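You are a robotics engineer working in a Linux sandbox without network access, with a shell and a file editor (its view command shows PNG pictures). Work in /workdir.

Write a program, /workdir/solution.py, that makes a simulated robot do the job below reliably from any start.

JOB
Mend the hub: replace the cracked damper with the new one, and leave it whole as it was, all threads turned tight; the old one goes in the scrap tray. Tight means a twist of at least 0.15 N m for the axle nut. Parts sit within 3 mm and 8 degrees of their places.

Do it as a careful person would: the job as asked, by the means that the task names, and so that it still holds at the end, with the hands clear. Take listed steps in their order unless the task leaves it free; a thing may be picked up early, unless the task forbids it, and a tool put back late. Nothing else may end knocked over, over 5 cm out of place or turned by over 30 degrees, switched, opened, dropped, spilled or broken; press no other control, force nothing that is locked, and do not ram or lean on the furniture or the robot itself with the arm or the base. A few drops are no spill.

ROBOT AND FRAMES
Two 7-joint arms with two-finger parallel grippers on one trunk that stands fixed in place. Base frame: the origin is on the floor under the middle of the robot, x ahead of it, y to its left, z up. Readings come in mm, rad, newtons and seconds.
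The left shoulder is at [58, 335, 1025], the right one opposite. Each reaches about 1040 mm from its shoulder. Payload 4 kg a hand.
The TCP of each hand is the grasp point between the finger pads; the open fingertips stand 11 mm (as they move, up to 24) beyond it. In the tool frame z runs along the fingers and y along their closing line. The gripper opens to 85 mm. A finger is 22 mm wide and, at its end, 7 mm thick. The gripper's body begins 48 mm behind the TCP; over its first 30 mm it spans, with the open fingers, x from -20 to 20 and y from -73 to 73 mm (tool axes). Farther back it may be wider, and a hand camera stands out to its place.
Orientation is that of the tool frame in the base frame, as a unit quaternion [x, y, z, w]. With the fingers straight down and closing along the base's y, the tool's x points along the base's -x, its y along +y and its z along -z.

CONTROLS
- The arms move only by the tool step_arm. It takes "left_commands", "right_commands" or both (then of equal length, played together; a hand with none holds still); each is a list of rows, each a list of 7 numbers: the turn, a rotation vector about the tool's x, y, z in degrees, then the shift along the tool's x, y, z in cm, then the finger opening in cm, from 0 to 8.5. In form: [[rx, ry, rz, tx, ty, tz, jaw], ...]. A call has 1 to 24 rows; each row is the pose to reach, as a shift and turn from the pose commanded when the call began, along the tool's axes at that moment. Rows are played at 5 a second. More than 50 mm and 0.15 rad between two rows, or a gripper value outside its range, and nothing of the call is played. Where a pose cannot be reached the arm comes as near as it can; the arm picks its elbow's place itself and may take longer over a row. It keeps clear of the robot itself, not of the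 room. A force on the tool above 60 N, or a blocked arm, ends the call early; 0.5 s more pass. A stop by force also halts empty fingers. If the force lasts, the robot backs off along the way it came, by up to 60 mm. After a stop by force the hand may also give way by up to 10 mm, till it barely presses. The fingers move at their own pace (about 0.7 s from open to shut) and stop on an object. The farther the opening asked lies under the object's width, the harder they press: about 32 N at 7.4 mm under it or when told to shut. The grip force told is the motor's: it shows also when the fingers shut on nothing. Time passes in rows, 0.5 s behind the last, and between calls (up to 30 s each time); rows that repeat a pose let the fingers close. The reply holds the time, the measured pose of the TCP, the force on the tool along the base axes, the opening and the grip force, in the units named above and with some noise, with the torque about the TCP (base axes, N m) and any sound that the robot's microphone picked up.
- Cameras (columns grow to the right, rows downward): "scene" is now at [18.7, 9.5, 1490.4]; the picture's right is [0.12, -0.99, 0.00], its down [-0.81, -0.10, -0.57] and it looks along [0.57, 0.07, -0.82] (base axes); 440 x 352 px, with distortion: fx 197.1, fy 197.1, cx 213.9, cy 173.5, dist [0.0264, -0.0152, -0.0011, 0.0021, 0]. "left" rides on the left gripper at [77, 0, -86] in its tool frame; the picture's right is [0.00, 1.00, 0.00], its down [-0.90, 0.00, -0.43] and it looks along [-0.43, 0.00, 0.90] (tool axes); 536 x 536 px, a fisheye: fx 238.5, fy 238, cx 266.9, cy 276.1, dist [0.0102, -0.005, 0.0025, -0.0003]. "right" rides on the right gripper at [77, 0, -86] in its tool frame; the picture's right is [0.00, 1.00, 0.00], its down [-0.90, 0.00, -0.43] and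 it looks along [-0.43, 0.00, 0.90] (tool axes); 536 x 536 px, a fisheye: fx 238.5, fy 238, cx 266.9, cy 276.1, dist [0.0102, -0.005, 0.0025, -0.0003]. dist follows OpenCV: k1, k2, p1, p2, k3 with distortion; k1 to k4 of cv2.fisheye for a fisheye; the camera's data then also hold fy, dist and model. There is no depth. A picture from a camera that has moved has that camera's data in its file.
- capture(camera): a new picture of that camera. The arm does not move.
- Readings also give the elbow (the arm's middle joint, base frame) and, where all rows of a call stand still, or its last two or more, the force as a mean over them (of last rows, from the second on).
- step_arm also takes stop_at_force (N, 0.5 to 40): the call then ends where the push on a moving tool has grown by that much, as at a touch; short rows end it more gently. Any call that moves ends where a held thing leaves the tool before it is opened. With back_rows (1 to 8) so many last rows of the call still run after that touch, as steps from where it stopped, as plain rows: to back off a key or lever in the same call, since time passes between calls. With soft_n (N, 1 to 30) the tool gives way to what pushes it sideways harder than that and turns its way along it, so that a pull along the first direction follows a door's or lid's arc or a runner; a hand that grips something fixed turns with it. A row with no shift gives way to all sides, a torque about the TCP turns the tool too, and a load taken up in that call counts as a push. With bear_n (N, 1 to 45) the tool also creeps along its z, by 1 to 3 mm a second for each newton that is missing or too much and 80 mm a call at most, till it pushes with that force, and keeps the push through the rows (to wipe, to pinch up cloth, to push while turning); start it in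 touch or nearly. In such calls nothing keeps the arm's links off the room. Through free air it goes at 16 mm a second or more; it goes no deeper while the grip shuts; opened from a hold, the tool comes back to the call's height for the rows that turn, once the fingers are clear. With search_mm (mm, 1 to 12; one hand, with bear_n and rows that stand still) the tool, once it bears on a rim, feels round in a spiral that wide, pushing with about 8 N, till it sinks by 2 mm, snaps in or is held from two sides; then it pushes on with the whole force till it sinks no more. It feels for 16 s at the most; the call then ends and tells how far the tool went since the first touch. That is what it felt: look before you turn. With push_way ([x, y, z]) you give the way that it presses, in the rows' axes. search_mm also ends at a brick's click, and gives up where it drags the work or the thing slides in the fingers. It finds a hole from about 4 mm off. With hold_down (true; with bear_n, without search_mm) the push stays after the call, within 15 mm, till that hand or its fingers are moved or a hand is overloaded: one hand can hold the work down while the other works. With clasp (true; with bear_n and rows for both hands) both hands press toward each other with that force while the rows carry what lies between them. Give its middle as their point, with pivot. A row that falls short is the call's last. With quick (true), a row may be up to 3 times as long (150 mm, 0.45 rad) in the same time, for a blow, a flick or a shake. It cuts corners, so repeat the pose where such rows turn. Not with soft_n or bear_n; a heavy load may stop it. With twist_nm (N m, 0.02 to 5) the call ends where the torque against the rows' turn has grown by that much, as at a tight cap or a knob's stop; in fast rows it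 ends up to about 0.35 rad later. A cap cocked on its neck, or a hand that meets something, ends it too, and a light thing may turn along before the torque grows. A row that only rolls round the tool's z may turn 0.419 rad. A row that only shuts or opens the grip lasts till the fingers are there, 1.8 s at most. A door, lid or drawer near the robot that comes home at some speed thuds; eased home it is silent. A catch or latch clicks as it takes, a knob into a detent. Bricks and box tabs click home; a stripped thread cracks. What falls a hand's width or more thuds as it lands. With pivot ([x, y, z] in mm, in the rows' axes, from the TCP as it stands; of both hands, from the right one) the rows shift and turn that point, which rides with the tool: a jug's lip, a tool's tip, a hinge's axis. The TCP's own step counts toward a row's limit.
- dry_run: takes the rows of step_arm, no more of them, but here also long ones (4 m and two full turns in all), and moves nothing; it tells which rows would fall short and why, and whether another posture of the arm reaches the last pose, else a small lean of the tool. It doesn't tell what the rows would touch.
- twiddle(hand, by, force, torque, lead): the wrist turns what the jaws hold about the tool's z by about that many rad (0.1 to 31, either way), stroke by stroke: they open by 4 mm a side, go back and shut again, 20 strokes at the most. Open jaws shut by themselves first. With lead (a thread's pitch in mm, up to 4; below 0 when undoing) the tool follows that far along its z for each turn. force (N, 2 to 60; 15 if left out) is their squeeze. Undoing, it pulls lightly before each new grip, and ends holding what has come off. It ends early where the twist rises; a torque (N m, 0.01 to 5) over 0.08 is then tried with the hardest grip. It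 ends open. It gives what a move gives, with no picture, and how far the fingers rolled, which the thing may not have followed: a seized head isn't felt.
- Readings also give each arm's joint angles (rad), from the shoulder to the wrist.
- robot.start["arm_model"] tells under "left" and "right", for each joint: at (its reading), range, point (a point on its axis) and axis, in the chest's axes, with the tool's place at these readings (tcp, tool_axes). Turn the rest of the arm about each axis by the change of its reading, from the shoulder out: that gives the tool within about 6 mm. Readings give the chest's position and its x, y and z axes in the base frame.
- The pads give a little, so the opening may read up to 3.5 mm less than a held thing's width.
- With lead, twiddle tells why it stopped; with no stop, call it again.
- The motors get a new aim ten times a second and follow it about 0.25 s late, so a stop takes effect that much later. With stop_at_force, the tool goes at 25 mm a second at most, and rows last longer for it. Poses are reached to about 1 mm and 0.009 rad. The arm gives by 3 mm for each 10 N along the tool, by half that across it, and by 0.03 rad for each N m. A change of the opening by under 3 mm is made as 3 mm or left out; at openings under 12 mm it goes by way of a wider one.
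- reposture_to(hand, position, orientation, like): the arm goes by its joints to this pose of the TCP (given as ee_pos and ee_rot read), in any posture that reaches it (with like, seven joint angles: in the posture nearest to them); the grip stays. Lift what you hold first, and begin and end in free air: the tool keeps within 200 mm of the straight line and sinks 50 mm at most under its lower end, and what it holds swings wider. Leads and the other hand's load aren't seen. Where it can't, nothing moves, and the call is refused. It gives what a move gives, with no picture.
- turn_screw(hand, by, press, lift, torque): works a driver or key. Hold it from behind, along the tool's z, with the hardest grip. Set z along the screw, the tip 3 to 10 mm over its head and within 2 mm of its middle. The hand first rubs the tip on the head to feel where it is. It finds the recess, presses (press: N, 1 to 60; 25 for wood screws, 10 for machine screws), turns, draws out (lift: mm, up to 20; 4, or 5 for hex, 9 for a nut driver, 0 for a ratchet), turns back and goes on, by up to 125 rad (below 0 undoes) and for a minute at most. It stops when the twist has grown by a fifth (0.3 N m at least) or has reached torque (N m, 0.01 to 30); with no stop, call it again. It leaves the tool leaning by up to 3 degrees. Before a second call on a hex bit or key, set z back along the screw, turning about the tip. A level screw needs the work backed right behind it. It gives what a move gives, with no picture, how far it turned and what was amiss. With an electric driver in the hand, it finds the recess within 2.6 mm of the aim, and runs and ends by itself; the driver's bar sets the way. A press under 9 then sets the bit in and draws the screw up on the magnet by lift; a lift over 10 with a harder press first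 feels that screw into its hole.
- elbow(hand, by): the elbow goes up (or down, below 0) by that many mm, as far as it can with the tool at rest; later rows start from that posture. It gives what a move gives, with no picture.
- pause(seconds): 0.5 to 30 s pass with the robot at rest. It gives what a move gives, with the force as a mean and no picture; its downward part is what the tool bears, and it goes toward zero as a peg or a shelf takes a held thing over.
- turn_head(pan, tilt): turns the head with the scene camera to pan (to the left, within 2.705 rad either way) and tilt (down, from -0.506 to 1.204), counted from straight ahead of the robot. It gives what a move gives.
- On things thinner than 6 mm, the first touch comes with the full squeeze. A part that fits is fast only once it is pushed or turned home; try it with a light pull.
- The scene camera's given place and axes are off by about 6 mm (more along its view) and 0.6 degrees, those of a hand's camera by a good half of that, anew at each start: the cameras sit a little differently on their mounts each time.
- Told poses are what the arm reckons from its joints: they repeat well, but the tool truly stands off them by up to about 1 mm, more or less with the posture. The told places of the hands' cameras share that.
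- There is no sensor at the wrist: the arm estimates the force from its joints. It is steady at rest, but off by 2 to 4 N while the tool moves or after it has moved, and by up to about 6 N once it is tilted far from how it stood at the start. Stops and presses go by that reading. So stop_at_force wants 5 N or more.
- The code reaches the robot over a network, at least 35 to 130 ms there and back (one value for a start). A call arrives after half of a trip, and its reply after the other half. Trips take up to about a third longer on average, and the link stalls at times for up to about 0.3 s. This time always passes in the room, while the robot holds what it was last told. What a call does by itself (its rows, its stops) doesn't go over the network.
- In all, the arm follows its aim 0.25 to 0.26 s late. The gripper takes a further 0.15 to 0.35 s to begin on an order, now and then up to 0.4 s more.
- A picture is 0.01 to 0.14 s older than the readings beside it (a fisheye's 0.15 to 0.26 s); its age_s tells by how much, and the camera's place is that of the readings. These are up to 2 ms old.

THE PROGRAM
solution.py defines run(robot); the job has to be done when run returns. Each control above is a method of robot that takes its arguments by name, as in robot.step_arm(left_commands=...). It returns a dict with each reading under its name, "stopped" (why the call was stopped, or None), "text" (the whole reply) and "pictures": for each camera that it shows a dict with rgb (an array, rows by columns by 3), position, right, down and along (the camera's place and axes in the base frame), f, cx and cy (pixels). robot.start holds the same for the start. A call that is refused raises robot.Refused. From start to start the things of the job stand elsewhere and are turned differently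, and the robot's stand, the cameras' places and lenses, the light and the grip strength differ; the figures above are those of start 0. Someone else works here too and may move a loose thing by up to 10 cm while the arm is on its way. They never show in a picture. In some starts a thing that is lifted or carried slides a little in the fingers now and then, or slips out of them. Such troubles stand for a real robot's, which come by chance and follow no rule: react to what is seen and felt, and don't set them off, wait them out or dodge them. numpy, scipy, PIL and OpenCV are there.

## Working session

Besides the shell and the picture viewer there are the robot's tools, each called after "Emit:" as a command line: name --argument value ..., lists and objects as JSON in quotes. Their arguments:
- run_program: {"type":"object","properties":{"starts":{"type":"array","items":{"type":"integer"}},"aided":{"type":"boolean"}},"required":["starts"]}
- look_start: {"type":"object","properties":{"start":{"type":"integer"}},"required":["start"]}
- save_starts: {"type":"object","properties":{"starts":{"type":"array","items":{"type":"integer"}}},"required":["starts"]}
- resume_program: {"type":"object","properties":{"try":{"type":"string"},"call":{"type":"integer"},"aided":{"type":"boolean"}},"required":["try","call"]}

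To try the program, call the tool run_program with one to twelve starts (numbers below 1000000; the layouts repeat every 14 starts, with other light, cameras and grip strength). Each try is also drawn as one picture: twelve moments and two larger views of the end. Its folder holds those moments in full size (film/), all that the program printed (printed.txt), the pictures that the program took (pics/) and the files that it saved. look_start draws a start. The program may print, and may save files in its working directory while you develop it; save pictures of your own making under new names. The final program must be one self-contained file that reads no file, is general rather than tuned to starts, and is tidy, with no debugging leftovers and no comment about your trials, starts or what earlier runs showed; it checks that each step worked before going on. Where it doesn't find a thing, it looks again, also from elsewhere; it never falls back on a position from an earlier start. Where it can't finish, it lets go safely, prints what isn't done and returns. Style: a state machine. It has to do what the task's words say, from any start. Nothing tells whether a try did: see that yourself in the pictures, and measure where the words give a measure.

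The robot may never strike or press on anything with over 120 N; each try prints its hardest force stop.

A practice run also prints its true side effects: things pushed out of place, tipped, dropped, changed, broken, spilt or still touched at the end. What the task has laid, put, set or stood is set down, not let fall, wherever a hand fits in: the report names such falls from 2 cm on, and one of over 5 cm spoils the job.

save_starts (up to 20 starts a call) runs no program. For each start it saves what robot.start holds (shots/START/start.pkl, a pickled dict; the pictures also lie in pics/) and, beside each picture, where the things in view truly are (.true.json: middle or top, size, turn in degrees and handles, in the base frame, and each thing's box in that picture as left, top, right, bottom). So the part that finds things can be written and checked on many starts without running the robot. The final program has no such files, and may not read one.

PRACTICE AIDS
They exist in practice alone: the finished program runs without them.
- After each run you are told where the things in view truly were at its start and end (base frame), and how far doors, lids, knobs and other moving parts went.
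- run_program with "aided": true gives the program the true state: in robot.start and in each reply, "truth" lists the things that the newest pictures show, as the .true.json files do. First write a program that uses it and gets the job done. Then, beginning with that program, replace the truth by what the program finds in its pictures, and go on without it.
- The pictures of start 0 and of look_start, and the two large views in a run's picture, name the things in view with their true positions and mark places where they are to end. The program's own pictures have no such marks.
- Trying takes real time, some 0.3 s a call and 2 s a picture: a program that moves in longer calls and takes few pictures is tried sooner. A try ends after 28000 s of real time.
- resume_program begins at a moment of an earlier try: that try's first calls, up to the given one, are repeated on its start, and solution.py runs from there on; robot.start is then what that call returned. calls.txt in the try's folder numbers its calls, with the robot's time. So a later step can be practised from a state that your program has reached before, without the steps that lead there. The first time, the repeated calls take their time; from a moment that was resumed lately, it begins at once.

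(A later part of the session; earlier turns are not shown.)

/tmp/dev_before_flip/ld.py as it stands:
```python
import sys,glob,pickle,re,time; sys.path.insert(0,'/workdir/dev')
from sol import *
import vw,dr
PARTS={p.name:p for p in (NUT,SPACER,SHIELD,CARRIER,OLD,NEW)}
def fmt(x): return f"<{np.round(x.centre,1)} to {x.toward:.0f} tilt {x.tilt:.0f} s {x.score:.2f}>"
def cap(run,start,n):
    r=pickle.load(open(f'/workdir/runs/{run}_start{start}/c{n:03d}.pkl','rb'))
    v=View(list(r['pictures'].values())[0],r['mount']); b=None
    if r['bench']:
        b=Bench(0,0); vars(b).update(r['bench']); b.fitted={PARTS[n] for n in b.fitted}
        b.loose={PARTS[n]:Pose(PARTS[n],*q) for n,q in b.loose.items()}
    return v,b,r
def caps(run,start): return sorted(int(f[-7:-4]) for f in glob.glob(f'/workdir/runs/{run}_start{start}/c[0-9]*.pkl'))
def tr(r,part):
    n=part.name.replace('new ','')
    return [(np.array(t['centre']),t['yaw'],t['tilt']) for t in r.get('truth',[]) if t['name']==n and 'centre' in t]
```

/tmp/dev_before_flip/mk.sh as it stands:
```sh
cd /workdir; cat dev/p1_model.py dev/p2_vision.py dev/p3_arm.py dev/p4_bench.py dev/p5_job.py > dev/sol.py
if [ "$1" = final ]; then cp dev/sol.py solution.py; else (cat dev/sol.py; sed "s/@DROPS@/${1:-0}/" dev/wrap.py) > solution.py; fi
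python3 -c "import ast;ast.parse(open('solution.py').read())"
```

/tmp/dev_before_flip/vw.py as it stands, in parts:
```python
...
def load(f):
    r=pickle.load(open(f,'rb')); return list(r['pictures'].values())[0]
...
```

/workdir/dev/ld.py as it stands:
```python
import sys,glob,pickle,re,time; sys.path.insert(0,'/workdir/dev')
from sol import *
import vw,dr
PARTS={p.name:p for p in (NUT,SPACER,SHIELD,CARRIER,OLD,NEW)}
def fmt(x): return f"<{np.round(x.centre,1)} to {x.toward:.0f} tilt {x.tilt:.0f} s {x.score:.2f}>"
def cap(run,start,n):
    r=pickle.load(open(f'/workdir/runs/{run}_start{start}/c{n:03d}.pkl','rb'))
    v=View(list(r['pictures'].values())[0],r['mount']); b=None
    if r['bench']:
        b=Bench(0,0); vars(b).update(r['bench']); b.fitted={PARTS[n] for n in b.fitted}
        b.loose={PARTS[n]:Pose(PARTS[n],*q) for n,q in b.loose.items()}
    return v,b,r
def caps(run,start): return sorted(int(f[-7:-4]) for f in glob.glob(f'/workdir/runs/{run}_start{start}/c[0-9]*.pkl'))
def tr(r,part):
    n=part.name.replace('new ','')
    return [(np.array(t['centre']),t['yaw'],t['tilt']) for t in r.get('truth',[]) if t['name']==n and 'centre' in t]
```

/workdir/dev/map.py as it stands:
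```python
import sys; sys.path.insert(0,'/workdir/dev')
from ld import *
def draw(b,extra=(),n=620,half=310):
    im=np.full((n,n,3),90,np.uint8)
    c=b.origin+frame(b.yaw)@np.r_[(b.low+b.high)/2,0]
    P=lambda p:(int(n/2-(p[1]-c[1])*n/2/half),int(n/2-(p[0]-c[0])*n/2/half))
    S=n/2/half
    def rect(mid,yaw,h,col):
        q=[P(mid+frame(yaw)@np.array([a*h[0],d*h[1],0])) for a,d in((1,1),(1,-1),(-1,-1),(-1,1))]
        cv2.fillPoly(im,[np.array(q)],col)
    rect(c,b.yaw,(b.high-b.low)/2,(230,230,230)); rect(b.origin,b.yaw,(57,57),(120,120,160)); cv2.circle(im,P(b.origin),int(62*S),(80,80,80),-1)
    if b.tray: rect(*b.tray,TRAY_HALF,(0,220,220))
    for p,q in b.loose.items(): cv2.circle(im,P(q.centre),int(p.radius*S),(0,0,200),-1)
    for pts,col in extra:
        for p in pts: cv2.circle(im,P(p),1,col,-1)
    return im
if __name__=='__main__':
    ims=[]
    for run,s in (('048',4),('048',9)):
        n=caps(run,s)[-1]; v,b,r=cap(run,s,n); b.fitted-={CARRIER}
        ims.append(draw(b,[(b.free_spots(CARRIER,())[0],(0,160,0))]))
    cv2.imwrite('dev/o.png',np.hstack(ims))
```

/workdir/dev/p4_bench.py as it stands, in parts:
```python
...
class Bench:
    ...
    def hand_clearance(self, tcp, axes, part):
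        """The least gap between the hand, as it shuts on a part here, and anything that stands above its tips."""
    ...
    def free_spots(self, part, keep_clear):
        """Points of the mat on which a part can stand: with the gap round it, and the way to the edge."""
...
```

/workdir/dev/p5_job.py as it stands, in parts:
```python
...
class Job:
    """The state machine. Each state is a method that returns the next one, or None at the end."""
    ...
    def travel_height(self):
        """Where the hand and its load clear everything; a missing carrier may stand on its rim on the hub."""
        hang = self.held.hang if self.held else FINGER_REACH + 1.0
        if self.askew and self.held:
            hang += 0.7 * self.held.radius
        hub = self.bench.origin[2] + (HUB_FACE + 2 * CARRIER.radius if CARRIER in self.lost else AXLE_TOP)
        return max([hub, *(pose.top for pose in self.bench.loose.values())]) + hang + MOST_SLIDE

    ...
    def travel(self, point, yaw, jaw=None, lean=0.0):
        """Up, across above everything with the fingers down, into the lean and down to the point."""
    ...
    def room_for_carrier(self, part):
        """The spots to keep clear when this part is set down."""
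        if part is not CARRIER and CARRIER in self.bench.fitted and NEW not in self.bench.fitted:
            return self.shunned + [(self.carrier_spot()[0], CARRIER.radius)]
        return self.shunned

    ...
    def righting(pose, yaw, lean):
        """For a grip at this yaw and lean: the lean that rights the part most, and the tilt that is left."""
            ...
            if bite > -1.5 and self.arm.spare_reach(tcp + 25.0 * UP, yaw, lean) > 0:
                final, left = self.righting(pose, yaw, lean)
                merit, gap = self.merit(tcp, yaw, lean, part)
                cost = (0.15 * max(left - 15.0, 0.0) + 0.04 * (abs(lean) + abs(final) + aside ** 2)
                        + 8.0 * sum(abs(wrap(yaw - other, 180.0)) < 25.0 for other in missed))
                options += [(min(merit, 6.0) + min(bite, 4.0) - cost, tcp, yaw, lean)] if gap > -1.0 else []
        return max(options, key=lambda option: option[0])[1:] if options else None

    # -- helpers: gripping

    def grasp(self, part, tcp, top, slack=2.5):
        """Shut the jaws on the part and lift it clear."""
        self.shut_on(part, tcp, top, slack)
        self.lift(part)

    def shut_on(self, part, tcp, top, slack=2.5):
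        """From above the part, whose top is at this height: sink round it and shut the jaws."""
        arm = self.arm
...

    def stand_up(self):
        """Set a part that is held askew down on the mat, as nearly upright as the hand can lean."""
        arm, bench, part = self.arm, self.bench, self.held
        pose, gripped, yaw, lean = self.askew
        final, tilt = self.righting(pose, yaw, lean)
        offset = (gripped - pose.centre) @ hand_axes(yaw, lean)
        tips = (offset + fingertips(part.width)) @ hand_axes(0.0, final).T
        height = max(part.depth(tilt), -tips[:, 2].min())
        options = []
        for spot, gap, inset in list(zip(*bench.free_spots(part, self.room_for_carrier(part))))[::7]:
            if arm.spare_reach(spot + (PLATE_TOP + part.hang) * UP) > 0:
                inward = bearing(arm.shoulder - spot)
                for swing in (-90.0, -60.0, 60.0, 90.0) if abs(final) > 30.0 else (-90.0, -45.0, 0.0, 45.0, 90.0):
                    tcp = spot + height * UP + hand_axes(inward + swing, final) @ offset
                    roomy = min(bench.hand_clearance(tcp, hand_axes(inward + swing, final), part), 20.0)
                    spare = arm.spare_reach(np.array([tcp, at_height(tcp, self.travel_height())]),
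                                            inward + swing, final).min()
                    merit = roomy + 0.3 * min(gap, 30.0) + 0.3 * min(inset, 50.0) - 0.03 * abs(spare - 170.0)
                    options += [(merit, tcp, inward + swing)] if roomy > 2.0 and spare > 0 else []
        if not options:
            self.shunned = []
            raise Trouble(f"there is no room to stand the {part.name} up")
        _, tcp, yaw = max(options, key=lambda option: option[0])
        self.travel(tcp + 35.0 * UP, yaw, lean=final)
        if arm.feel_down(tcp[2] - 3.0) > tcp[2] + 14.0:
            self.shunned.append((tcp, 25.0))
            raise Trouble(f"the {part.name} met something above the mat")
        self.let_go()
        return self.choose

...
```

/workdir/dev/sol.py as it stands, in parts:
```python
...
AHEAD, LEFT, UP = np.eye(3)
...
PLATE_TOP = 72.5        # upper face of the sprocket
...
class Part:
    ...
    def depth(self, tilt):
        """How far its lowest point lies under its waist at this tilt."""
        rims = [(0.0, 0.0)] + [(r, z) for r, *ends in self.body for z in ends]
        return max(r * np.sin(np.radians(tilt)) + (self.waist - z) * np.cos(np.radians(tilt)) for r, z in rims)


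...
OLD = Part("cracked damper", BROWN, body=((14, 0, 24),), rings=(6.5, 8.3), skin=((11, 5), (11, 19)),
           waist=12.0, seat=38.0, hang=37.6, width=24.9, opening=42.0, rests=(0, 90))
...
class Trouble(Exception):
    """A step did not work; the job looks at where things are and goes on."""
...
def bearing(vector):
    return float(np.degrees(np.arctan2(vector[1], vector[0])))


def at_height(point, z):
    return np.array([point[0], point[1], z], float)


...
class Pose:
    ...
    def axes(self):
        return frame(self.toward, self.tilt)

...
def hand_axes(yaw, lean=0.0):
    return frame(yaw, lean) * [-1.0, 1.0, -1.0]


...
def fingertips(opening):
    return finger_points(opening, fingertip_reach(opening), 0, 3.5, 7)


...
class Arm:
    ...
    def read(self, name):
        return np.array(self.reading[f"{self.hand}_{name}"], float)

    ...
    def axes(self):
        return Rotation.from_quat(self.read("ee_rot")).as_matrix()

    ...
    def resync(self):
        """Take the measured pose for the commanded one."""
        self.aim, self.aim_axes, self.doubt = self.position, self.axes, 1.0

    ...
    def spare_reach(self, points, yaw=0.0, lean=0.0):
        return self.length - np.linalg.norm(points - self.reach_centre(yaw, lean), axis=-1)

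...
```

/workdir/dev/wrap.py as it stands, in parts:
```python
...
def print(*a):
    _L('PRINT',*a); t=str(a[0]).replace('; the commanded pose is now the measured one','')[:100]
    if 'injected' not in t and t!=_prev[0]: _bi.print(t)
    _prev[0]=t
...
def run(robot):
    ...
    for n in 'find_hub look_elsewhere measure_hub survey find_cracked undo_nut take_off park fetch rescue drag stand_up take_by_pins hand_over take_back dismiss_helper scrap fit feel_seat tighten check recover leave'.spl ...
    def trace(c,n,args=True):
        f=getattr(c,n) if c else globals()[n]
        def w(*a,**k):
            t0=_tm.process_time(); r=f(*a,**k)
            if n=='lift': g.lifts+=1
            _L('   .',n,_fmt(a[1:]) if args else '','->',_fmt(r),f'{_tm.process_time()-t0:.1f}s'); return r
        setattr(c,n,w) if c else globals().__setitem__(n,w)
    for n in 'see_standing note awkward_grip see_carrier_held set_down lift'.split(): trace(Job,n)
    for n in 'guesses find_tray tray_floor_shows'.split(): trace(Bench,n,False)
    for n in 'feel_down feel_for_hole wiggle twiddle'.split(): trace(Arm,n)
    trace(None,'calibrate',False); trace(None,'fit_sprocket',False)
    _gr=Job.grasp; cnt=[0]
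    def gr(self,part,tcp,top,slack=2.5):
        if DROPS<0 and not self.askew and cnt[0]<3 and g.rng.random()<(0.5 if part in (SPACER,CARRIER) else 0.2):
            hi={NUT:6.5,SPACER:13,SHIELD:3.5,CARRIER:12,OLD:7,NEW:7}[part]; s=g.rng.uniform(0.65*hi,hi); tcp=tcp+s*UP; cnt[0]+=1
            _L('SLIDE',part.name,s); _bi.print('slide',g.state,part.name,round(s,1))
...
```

```bash
cd /workdir && grep "awkward\|PRINT\|== stand" runs/054_start1/log.txt | cut -c1-150 | uniq | head -16; cat > dev/t19.py <<'E'
import sys; sys.path.insert(0,'/workdir/dev')
from ld import *
import map as mp
n=caps('054',1)[-1]; v,b,r=cap('054',1,n); b.loose.pop(OLD,None)
st=pickle.load(open('/workdir/shots/1/start.pkl','rb'))
class R: start=st
j=Job(R); j.bench=b; arm=j.arm; arm.reading=r['state']; arm.resync(); print(arm.position)
part=OLD
P,G,I=b.free_spots(part,()); print(len(P))
good=[]
for final in (70,60,50,40,30):
  for name,swings in (('now',(-90,-60,60,90)),('all',range(-180,180,15))):
    cnt=0; ok=set()
    for spot in P[::7]:
        if arm.spare_reach(spot+(PLATE_TOP+part.hang)*UP)<=0: continue
        inward=bearing(arm.shoulder-spot)
        for sw in swings:
            ax=hand_axes(inward+sw,final); tcp=spot+15*UP+ax@[0,0,-16]
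            if b.hand_clearance(tcp,ax,part)>2 and arm.spare_reach(np.array([tcp,at_height(tcp,935)]),inward+sw,final).min()>0: cnt+=1; ok.add(sw)
    print(final,name,cnt,sorted(ok))
cv2.imwrite('/workdir/dev/o.png',mp.draw(b,[(P,(0,160,0))]))
E
timeout 500 python3 dev/t19.py
```

```text
PRINT park: the held thing left the tool (injected)
PRINT scrap: the held thing left the tool (injected)
   . awkward_grip (<cracked damper [584.1 -19.6 753.6] to 66 tilt 90 s 0.33>) -> ([583.5 -20.8 769.3], 66.00, -5.00) 0.4s
PRINT rescue: the fingers came down on something at the cracked damper
   . awkward_grip (<cracked damper [583.7 -18.8 753.6] to 69 tilt 90 s 0.31>) -> ([583.3 -20.  769.3], 69.00, -5.00) 0.4s
PRINT rescue: the fingers came down on something at the cracked damper
   . awkward_grip (<cracked damper [584.1 -19.6 753.6] to 66 tilt 90 s 0.31>) -> ([570.  -13.3 766.9], 156.00, 35.00) 0.5s
== stand_up cracked damper 173
   . awkward_grip (<cracked damper [489.7 102.9 753.6] to 151 tilt 90 s 0.42>) -> ([490.9 102.3 769.3], 151.00, -5.00) 0.5s
PRINT rescue: the jaws did not shut on the cracked damper
   . awkward_grip (<cracked damper [437.   66.1 753.6] to 97 tilt 90 s 0.39>) -> ([436.9  67.5 769.3], 277.00, -5.00) 0.5s
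== stand_up cracked damper 224
PRINT stand_up: there is no room to stand the cracked damper up
== stand_up cracked damper 225
PRINT stand_up: there is no room to stand the cracked damper up
== stand_up cracked damper 225
[436.8  66.4 915.1]
405
70 now 0 []
70 all 38 [-45, -30, -15, 0, 15, 30, 45]
60 now 9 [-60, 60, 90]
60 all 68 [-60, -45, -30, -15, 0, 15, 30, 45, 60, 75, 90, 105, 120, 135]
50 now 22 [-60, 60, 90]
50 all 106 [-150, -135, -75, -60, -45, -30, -15, 0, 15, 30, 45, 60, 75, 90, 105, 120, 135, 150]
40 now 29 [-90, -60, 60, 90]
40 all 164 [-180, -165, -150, -135, -120, -105, -90, -75, -60, -45, -30, -15, 0, 15, 30, 45, 60, 75, 90, 105, 120, 135, 150, 165]
30 now 30 [-90, -60, 60, 90]
30 all 170 [-180, -165, -150, -135, -120, -105, -90, -75, -60, -45, -30, -15, 0, 15, 30, 45, 60, 75, 90, 105, 120, 135, 150, 165]
```

View /workdir/dev/o.png

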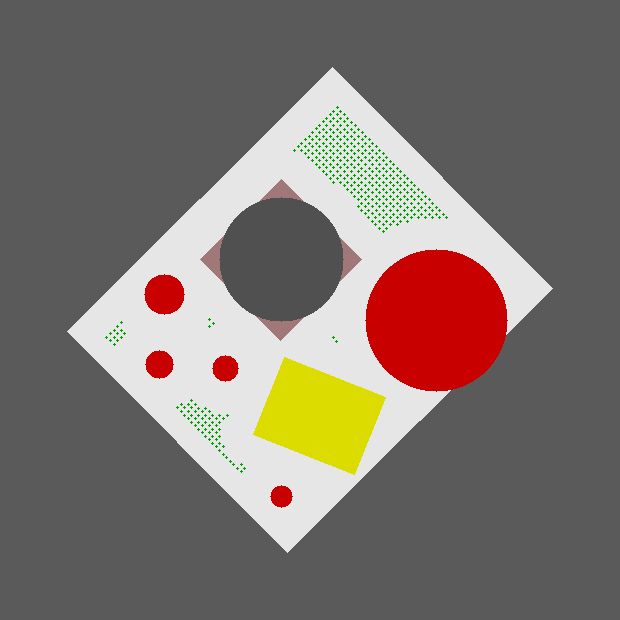

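```bash
cd /workdir && python3 - <<'E'
def sub(f,a,b):
    s=open(f).read(); assert s.count(a)==1,(f,a,s.count(a)); open(f,'w').write(s.replace(a,b))
J='dev/p5_job.py'
s=open(J).read()
i=s.index('    def stand_up(self):'); k=s.index('        self.travel(tcp + 35.0 * UP, yaw, lean=final)')
new='''    def stand_up(self):
        """Set a part that is held askew down on the mat, as nearly upright as there is room for the hand to lean."""
        arm, part = self.arm, self.held
        pose, gripped, yaw, lean = self.askew
        best, tilt = self.righting(pose, yaw, lean)
        for short in np.arange(0.0, abs(best) + 1.0, 5.0):
            final = best - np.sign(best) * short
            place = self.leaning_place((gripped - pose.centre) @ hand_axes(yaw, lean), final, tilt + short)
            if place:
                break
        else:
            self.shunned = []
            raise Trouble(f"there is no room to stand the {part.name} up")
        tcp, yaw = place
'''
s=s[:i]+new+s[k:]
s=s.replace('''    # -- helpers: gripping
''','''    def leaning_place(self, offset, lean, tilt):
        """Where the hand can set its load down at this lean and tilt: the TCP's place and the yaw; or None.

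        The offset leads from the part's centre to the TCP, in the tool's axes.
        """
        arm, bench, part, options = self.arm, self.bench, self.held, []
        tips = (offset + fingertips(part.width)) @ hand_axes(0.0, lean).T
        height = max(part.depth(tilt), -tips[:, 2].min())
        swings = (-90.0, -60.0, 60.0, 90.0) if abs(lean) > 30.0 else (-90.0, -45.0, 0.0, 45.0, 90.0)
        for spot, gap, inset in list(zip(*bench.free_spots(part, self.room_for_carrier(part))))[::7]:
            if arm.spare_reach(spot + (PLATE_TOP + part.hang) * UP) > 0:
                for yaw in bearing(arm.shoulder - spot) + np.array(swings):
                    tcp = spot + height * UP + hand_axes(yaw, lean) @ offset
                    roomy = min(bench.hand_clearance(tcp, hand_axes(yaw, lean), part), 20.0)
                    spare = arm.spare_reach(np.array([tcp, at_height(tcp, self.travel_height())]), yaw, lean).min()
                    merit = roomy + 0.3 * min(gap, 30.0) + 0.3 * min(inset, 50.0) - 0.03 * abs(spare - 170.0)
                    options += [(merit, tcp, yaw)] if roomy > 2.0 and spare > 0 else []
        return max(options, key=lambda option: option[0])[1:] if options else None

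    # -- helpers: gripping
''')
open(J,'w').write(s)
E
sed -i "s/awkward_grip see/awkward_grip leaning_place see/" dev/wrap.py; sh dev/mk.sh 1; python3 dev/tidy.py; sed -n '/def stand_up/,/def take_by_pins/p' dev/p5_job.py
```

```text
long [] trailing []
unused []
undefined set() lines 1770
    def stand_up(self):
        """Set a part that is held askew down on the mat, as nearly upright as there is room for the hand to lean."""
        arm, part = self.arm, self.held
        pose, gripped, yaw, lean = self.askew
        best, tilt = self.righting(pose, yaw, lean)
        for short in np.arange(0.0, abs(best) + 1.0, 5.0):
            final = best - np.sign(best) * short
            place = self.leaning_place((gripped - pose.centre) @ hand_axes(yaw, lean), final, tilt + short)
            if place:
                break
        else:
            self.shunned = []
            raise Trouble(f"there is no room to stand the {part.name} up")
        tcp, yaw = place
        self.travel(tcp + 35.0 * UP, yaw, lean=final)
        if arm.feel_down(tcp[2] - 3.0) > tcp[2] + 14.0:
            self.shunned.append((tcp, 25.0))
            raise Trouble(f"the {part.name} met something above the mat")
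        self.let_go()
        return self.choose

    def take_by_pins(self):
```

Emit:
run_program --starts '[1,15,16,19,22,26]' --aided true

```text
start 1: the program ran to its end; ended at 994 s after 378 calls; force stops 0; side effects: none; picture: runs/055_start1/film.png
truly, at the start (base frame, mm): damper middle [558.0, 145.0, 752.0], turned -80.0 degrees; sprocket carrier middle [663.0, 23.0, 809.0], turned -45.0 degrees; dust shield middle [663.0, 23.0, 835.0], turned -45.0 degrees; axle nut middle [663.0, 23.0, 866.0], turned -45.0 degrees; scrap tray top [513.0, -18.0, 744.0], turned 65.0 degrees; scrap tray middle [513.0, -18.0, 753.0], turned 65.0 degrees
truly, at the end (base frame, mm): damper middle [695.0, 23.0, 790.0], turned -45.0 degrees; damper middle [662.0, 56.0, 790.0], turned -45.0 degrees; damper middle [629.0, 23.0, 790.0], turned -51.0 degrees; damper middle [662.0, -10.0, 790.0], turned -45.0 degrees; sprocket carrier middle [596.0, -124.0, 761.0], turned -45.0 degrees; dust shield middle [624.0, 136.0, 745.0], turned 56.0 degrees; axle spacer middle [551.0, 78.0, 749.0], turned -60.0 degrees; axle nut middle [422.0, 12.0, 747.0], turned -55.0 degrees; cracked damper middle [505.0, -3.0, 758.0], turned 65.0 degrees; scrap tray top [511.0, -18.0, 744.0], turned 65.0 degrees
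park: stopped in row 5 (left hand): the held thing left the tool
inject dust shield 92 h 90
park: stopped in row 2 (left hand): the held thing left the tool
inject cracked damper 67 h 68
rescue: the fingers came down on something at the cracked damper
inject cracked damper 172 h 48
inject sprocket carrier 0 h 151
stand_up: there is no room to stand the sprocket carrier up
Not done: the sprocket carrier is not fitted; the dust shield is not fitted; the axle spacer is not 
calls 378 real 530 surveys 11 rescues 4 drags 1 flips 0

start 15: the program ran to its end; ended at 705 s after 220 calls; force stops 0; side effects: none; picture: runs/055_start15/film.png
truly, at the start (base frame, mm): damper middle [558.0, 145.0, 752.0], turned -80.0 degrees; sprocket carrier middle [663.0, 23.0, 809.0], turned -45.0 degrees; dust shield middle [663.0, 23.0, 835.0], turned -45.0 degrees; axle nut middle [663.0, 23.0, 866.0], turned -45.0 degrees; scrap tray top [513.0, -18.0, 744.0], turned 65.0 degrees; scrap tray middle [513.0, -18.0, 753.0], turned 65.0 degrees
truly, at the end (base frame, mm): damper middle [696.0, 23.0, 790.0], turned -45.0 degrees; damper middle [663.0, 56.0, 790.0], turned -45.0 degrees; damper middle [558.0, 145.0, 752.0], turned -80.0 degrees; damper middle [663.0, -10.0, 790.0], turned -46.0 degrees; sprocket carrier middle [573.0, 57.0, 787.0], turned 38.0 degrees; dust shield middle [626.0, 136.0, 745.0], turned -154.0 degrees; axle nut middle [634.0, -101.0, 751.0], turned -44.0 degrees; cracked damper middle [629.0, 23.0, 790.0], turned -45.0 degrees; scrap tray top [484.0, -70.0, 744.0], turned 60.0 degrees
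inject axle nut 23 h 151
inject dust shield 67 h 107
inject sprocket carrier 17 h 151
stand_up: there is no room to stand the sprocket carrier up
Not done: the new damper is not fitted; the sprocket carrier is not fitted; the dust shield is not f
calls 220 real 405 surveys 5 rescues 3 drags 0 flips 0

start 16: the program ran to its end; ended at 1084 s after 433 calls; force stops 0; side effects: none; picture: runs/055_start16/film.png
truly, at the start (base frame, mm): damper middle [600.0, -24.0, 752.0], turned 86.0 degrees; sprocket carrier middle [663.0, 94.0, 809.0], turned -45.0 degrees; dust shield middle [663.0, 94.0, 835.0], turned -45.0 degrees; axle spacer middle [663.0, 94.0, 850.0], turned -45.0 degrees; axle nut middle [663.0, 94.0, 866.0], turned -45.0 degrees; scrap tray top [516.0, 58.0, 744.0], turned 133.0 degrees; scrap tray middle [516.0, 58.0, 753.0], turned 133.0 degrees
truly, at the end (base frame, mm): sprocket carrier middle [662.0, 94.0, 809.0], turned -45.0 degrees; dust shield middle [497.0, 75.0, 749.0], turned 150.0 degrees; axle spacer middle [567.0, -82.0, 749.0], turned -45.0 degrees; axle nut middle [635.0, -86.0, 747.0], turned 150.0 degrees; cracked damper middle [523.0, 51.0, 756.0], turned 85.0 degrees; scrap tray top [520.0, 53.0, 744.0], turned 132.0 degrees
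inject dust shield 16 h 151
inject cracked damper 66 h 68
inject new damper 116 h 48
inject dust shield 176 h 48
rescue: the fingers came down on something at the dust shield
Not done: the dust shield is not fitted; the axle spacer is not fitted; the axle nut is not fitted; 
calls 433 real 546 surveys 12 rescues 9 drags 0 flips 0

start 19: the program ran to its end; ended at 944 s after 285 calls; force stops 0; side effects: none; picture: runs/055_start19/film.png
truly, at the start (base frame, mm): damper middle [520.0, -24.0, 752.0], turned 35.0 degrees; sprocket carrier middle [627.0, -83.0, 809.0], turned -45.0 degrees; dust shield middle [627.0, -83.0, 835.0], turned -45.0 degrees; axle spacer middle [627.0, -83.0, 850.0], turned -45.0 degrees; axle nut middle [627.0, -83.0, 866.0], turned -45.0 degrees; scrap tray top [690.0, -221.0, 744.0], turned -127.0 degrees; leaflet middle [773.0, 63.0, 873.0], turned -45.0 degrees
truly, at the end (base frame, mm): damper middle [594.0, -83.0, 790.0], turned 20.0 degrees; sprocket carrier middle [627.0, -83.0, 809.0], turned -45.0 degrees; dust shield middle [628.0, -82.0, 835.0], turned -19.0 degrees; axle spacer middle [627.0, -83.0, 850.0], turned -67.0 degrees; axle nut middle [627.0, -83.0, 866.0], turned -75.0 degrees; cracked damper middle [682.0, -205.0, 756.0], turned -77.0 degrees; scrap tray top [690.0, -221.0, 744.0], turned -127.0 degrees
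inject axle spacer 111 h 72
inject cracked damper 134 h 48
inject sprocket carrier 156 h 68
inject dust shield 159 h 48
The hub is mended.
calls 285 real 502 surveys 4 rescues 0 drags 0 flips 0

start 22: the program ran to its end; ended at 1151 s after 377 calls; force stops 0; side effects: none; picture: runs/055_start22/film.png
truly, at the start (base frame, mm): damper middle [680.0, -176.0, 752.0], turned 65.0 degrees; sprocket carrier middle [592.0, -48.0, 809.0], turned -45.0 degrees; dust shield middle [592.0, -48.0, 835.0], turned -45.0 degrees; axle spacer middle [592.0, -48.0, 850.0], turned -45.0 degrees; axle nut middle [592.0, -48.0, 866.0], turned -45.0 degrees; scrap tray top [463.0, -108.0, 744.0], turned 166.0 degrees; scrap tray middle [463.0, -108.0, 753.0], turned 166.0 degrees; leaflet middle [751.0, 84.0, 873.0], turned -47.0 degrees
truly, at the end (base frame, mm): damper middle [559.0, -47.0, 790.0], turned 20.0 degrees; sprocket carrier middle [592.0, -48.0, 809.0], turned 134.0 degrees; dust shield middle [592.0, -47.0, 835.0], turned 52.0 degrees; axle spacer middle [592.0, -47.0, 850.0], turned -45.0 degrees; axle nut middle [592.0, -48.0, 866.0], turned -73.0 degrees; cracked damper middle [465.0, -106.0, 756.0], turned 31.0 degrees; scrap tray top [463.0, -108.0, 744.0], turned 166.0 degrees
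inject dust shield 152 h 48
inject cracked damper 140 h 48
inject sprocket carrier 18 h 151
inject dust shield 70 h 121
The hub is mended.
calls 377 real 603 surveys 7 rescues 3 drags 0 flips 0

start 26: the program ran to its end; ended at 966 s after 310 calls; force stops 0; side effects: none; picture: runs/055_start26/film.png
truly, at the start (base frame, mm): damper middle [504.0, -54.0, 752.0], turned 29.0 degrees; sprocket carrier middle [592.0, 94.0, 809.0], turned -45.0 degrees; dust shield middle [592.0, 94.0, 835.0], turned -45.0 degrees; axle spacer middle [592.0, 94.0, 850.0], turned -45.0 degrees; axle nut middle [592.0, 94.0, 866.0], turned -45.0 degrees; scrap tray top [423.0, 50.0, 744.0], turned 26.0 degrees; leaflet middle [737.0, 223.0, 873.0], turned -43.0 degrees; scrap tray middle [423.0, 50.0, 753.0], turned 26.0 degrees
truly, at the end (base frame, mm): sprocket carrier middle [592.0, 94.0, 809.0], turned -45.0 degrees; dust shield middle [592.0, 94.0, 835.0], turned -32.0 degrees; axle spacer middle [592.0, 94.0, 850.0], turned -45.0 degrees; axle nut middle [592.0, 94.0, 866.0], turned -164.0 degrees; cracked damper middle [431.0, 69.0, 756.0], turned -47.0 degrees; scrap tray top [423.0, 50.0, 744.0], turned 26.0 degrees
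inject axle nut 69 h 90
inject dust shield 137 h 60
inject cracked damper 95 h 68
inject cracked damper 152 h 48
The hub is mended.
calls 310 real 495 surveys 5 rescues 1 drags 0 flips 0
```

```bash
cd /workdir; ls dev; cat dev/mk.sh; wc -l dev/p*.py; ls runs | tail -20
```

```text
a.png
col.py
dr.py
ds.py
e1.py
e2.py
e3.py
e4.py
e5.py
e6.py
e7.py
ed.py
ev.py
final_v1.py
final_v2.py
ld.py
lg.py
lib0.py
lib1.py
log.sh
m_right.png
m_scene.png
map.py
mk.sh
mount0.npy
mv.py
o.png
o2.png
off.py
old
ov.py
p1_model.py
p2_vision.py
p3_arm.py
p4_bench.py
p5_job.py
r174.py
sol.py
stop1.py
sum.py
t1.py
t10.py
t11.py
t12.py
t13.py
t14.py
t15.py
t16.py
t17.py
t18.py
t19.py
t2.py
t3.py
t4.py
t5.py
t6.py
t7.py
t8.py
t9.py
tab.py
tidy.py
v0.py
vw.py
wrap.py
cd /workdir; cat dev/p1_model.py dev/p2_vision.py dev/p3_arm.py dev/p4_bench.py dev/p5_job.py > dev/sol.py
if [ "$1" = final ]; then cp dev/sol.py solution.py; else (cat dev/sol.py; sed "s/@DROPS@/${1:-0}/" dev/wrap.py) > solution.py; fi
python3 -c "import ast;ast.parse(open('solution.py').read())"
  231 dev/p1_model.py
  200 dev/p2_vision.py
  239 dev/p3_arm.py
  342 dev/p4_bench.py
  758 dev/p5_job.py
 1770 total
053_start11
053_start12
053_start3
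053_start5
053_start6
053_start9
054_start1
054_start10
054_start11
054_start13
054_start2
054_start4
054_start7
054_start8
055_start1
055_start15
055_start16
055_start19
055_start22
055_start26
```

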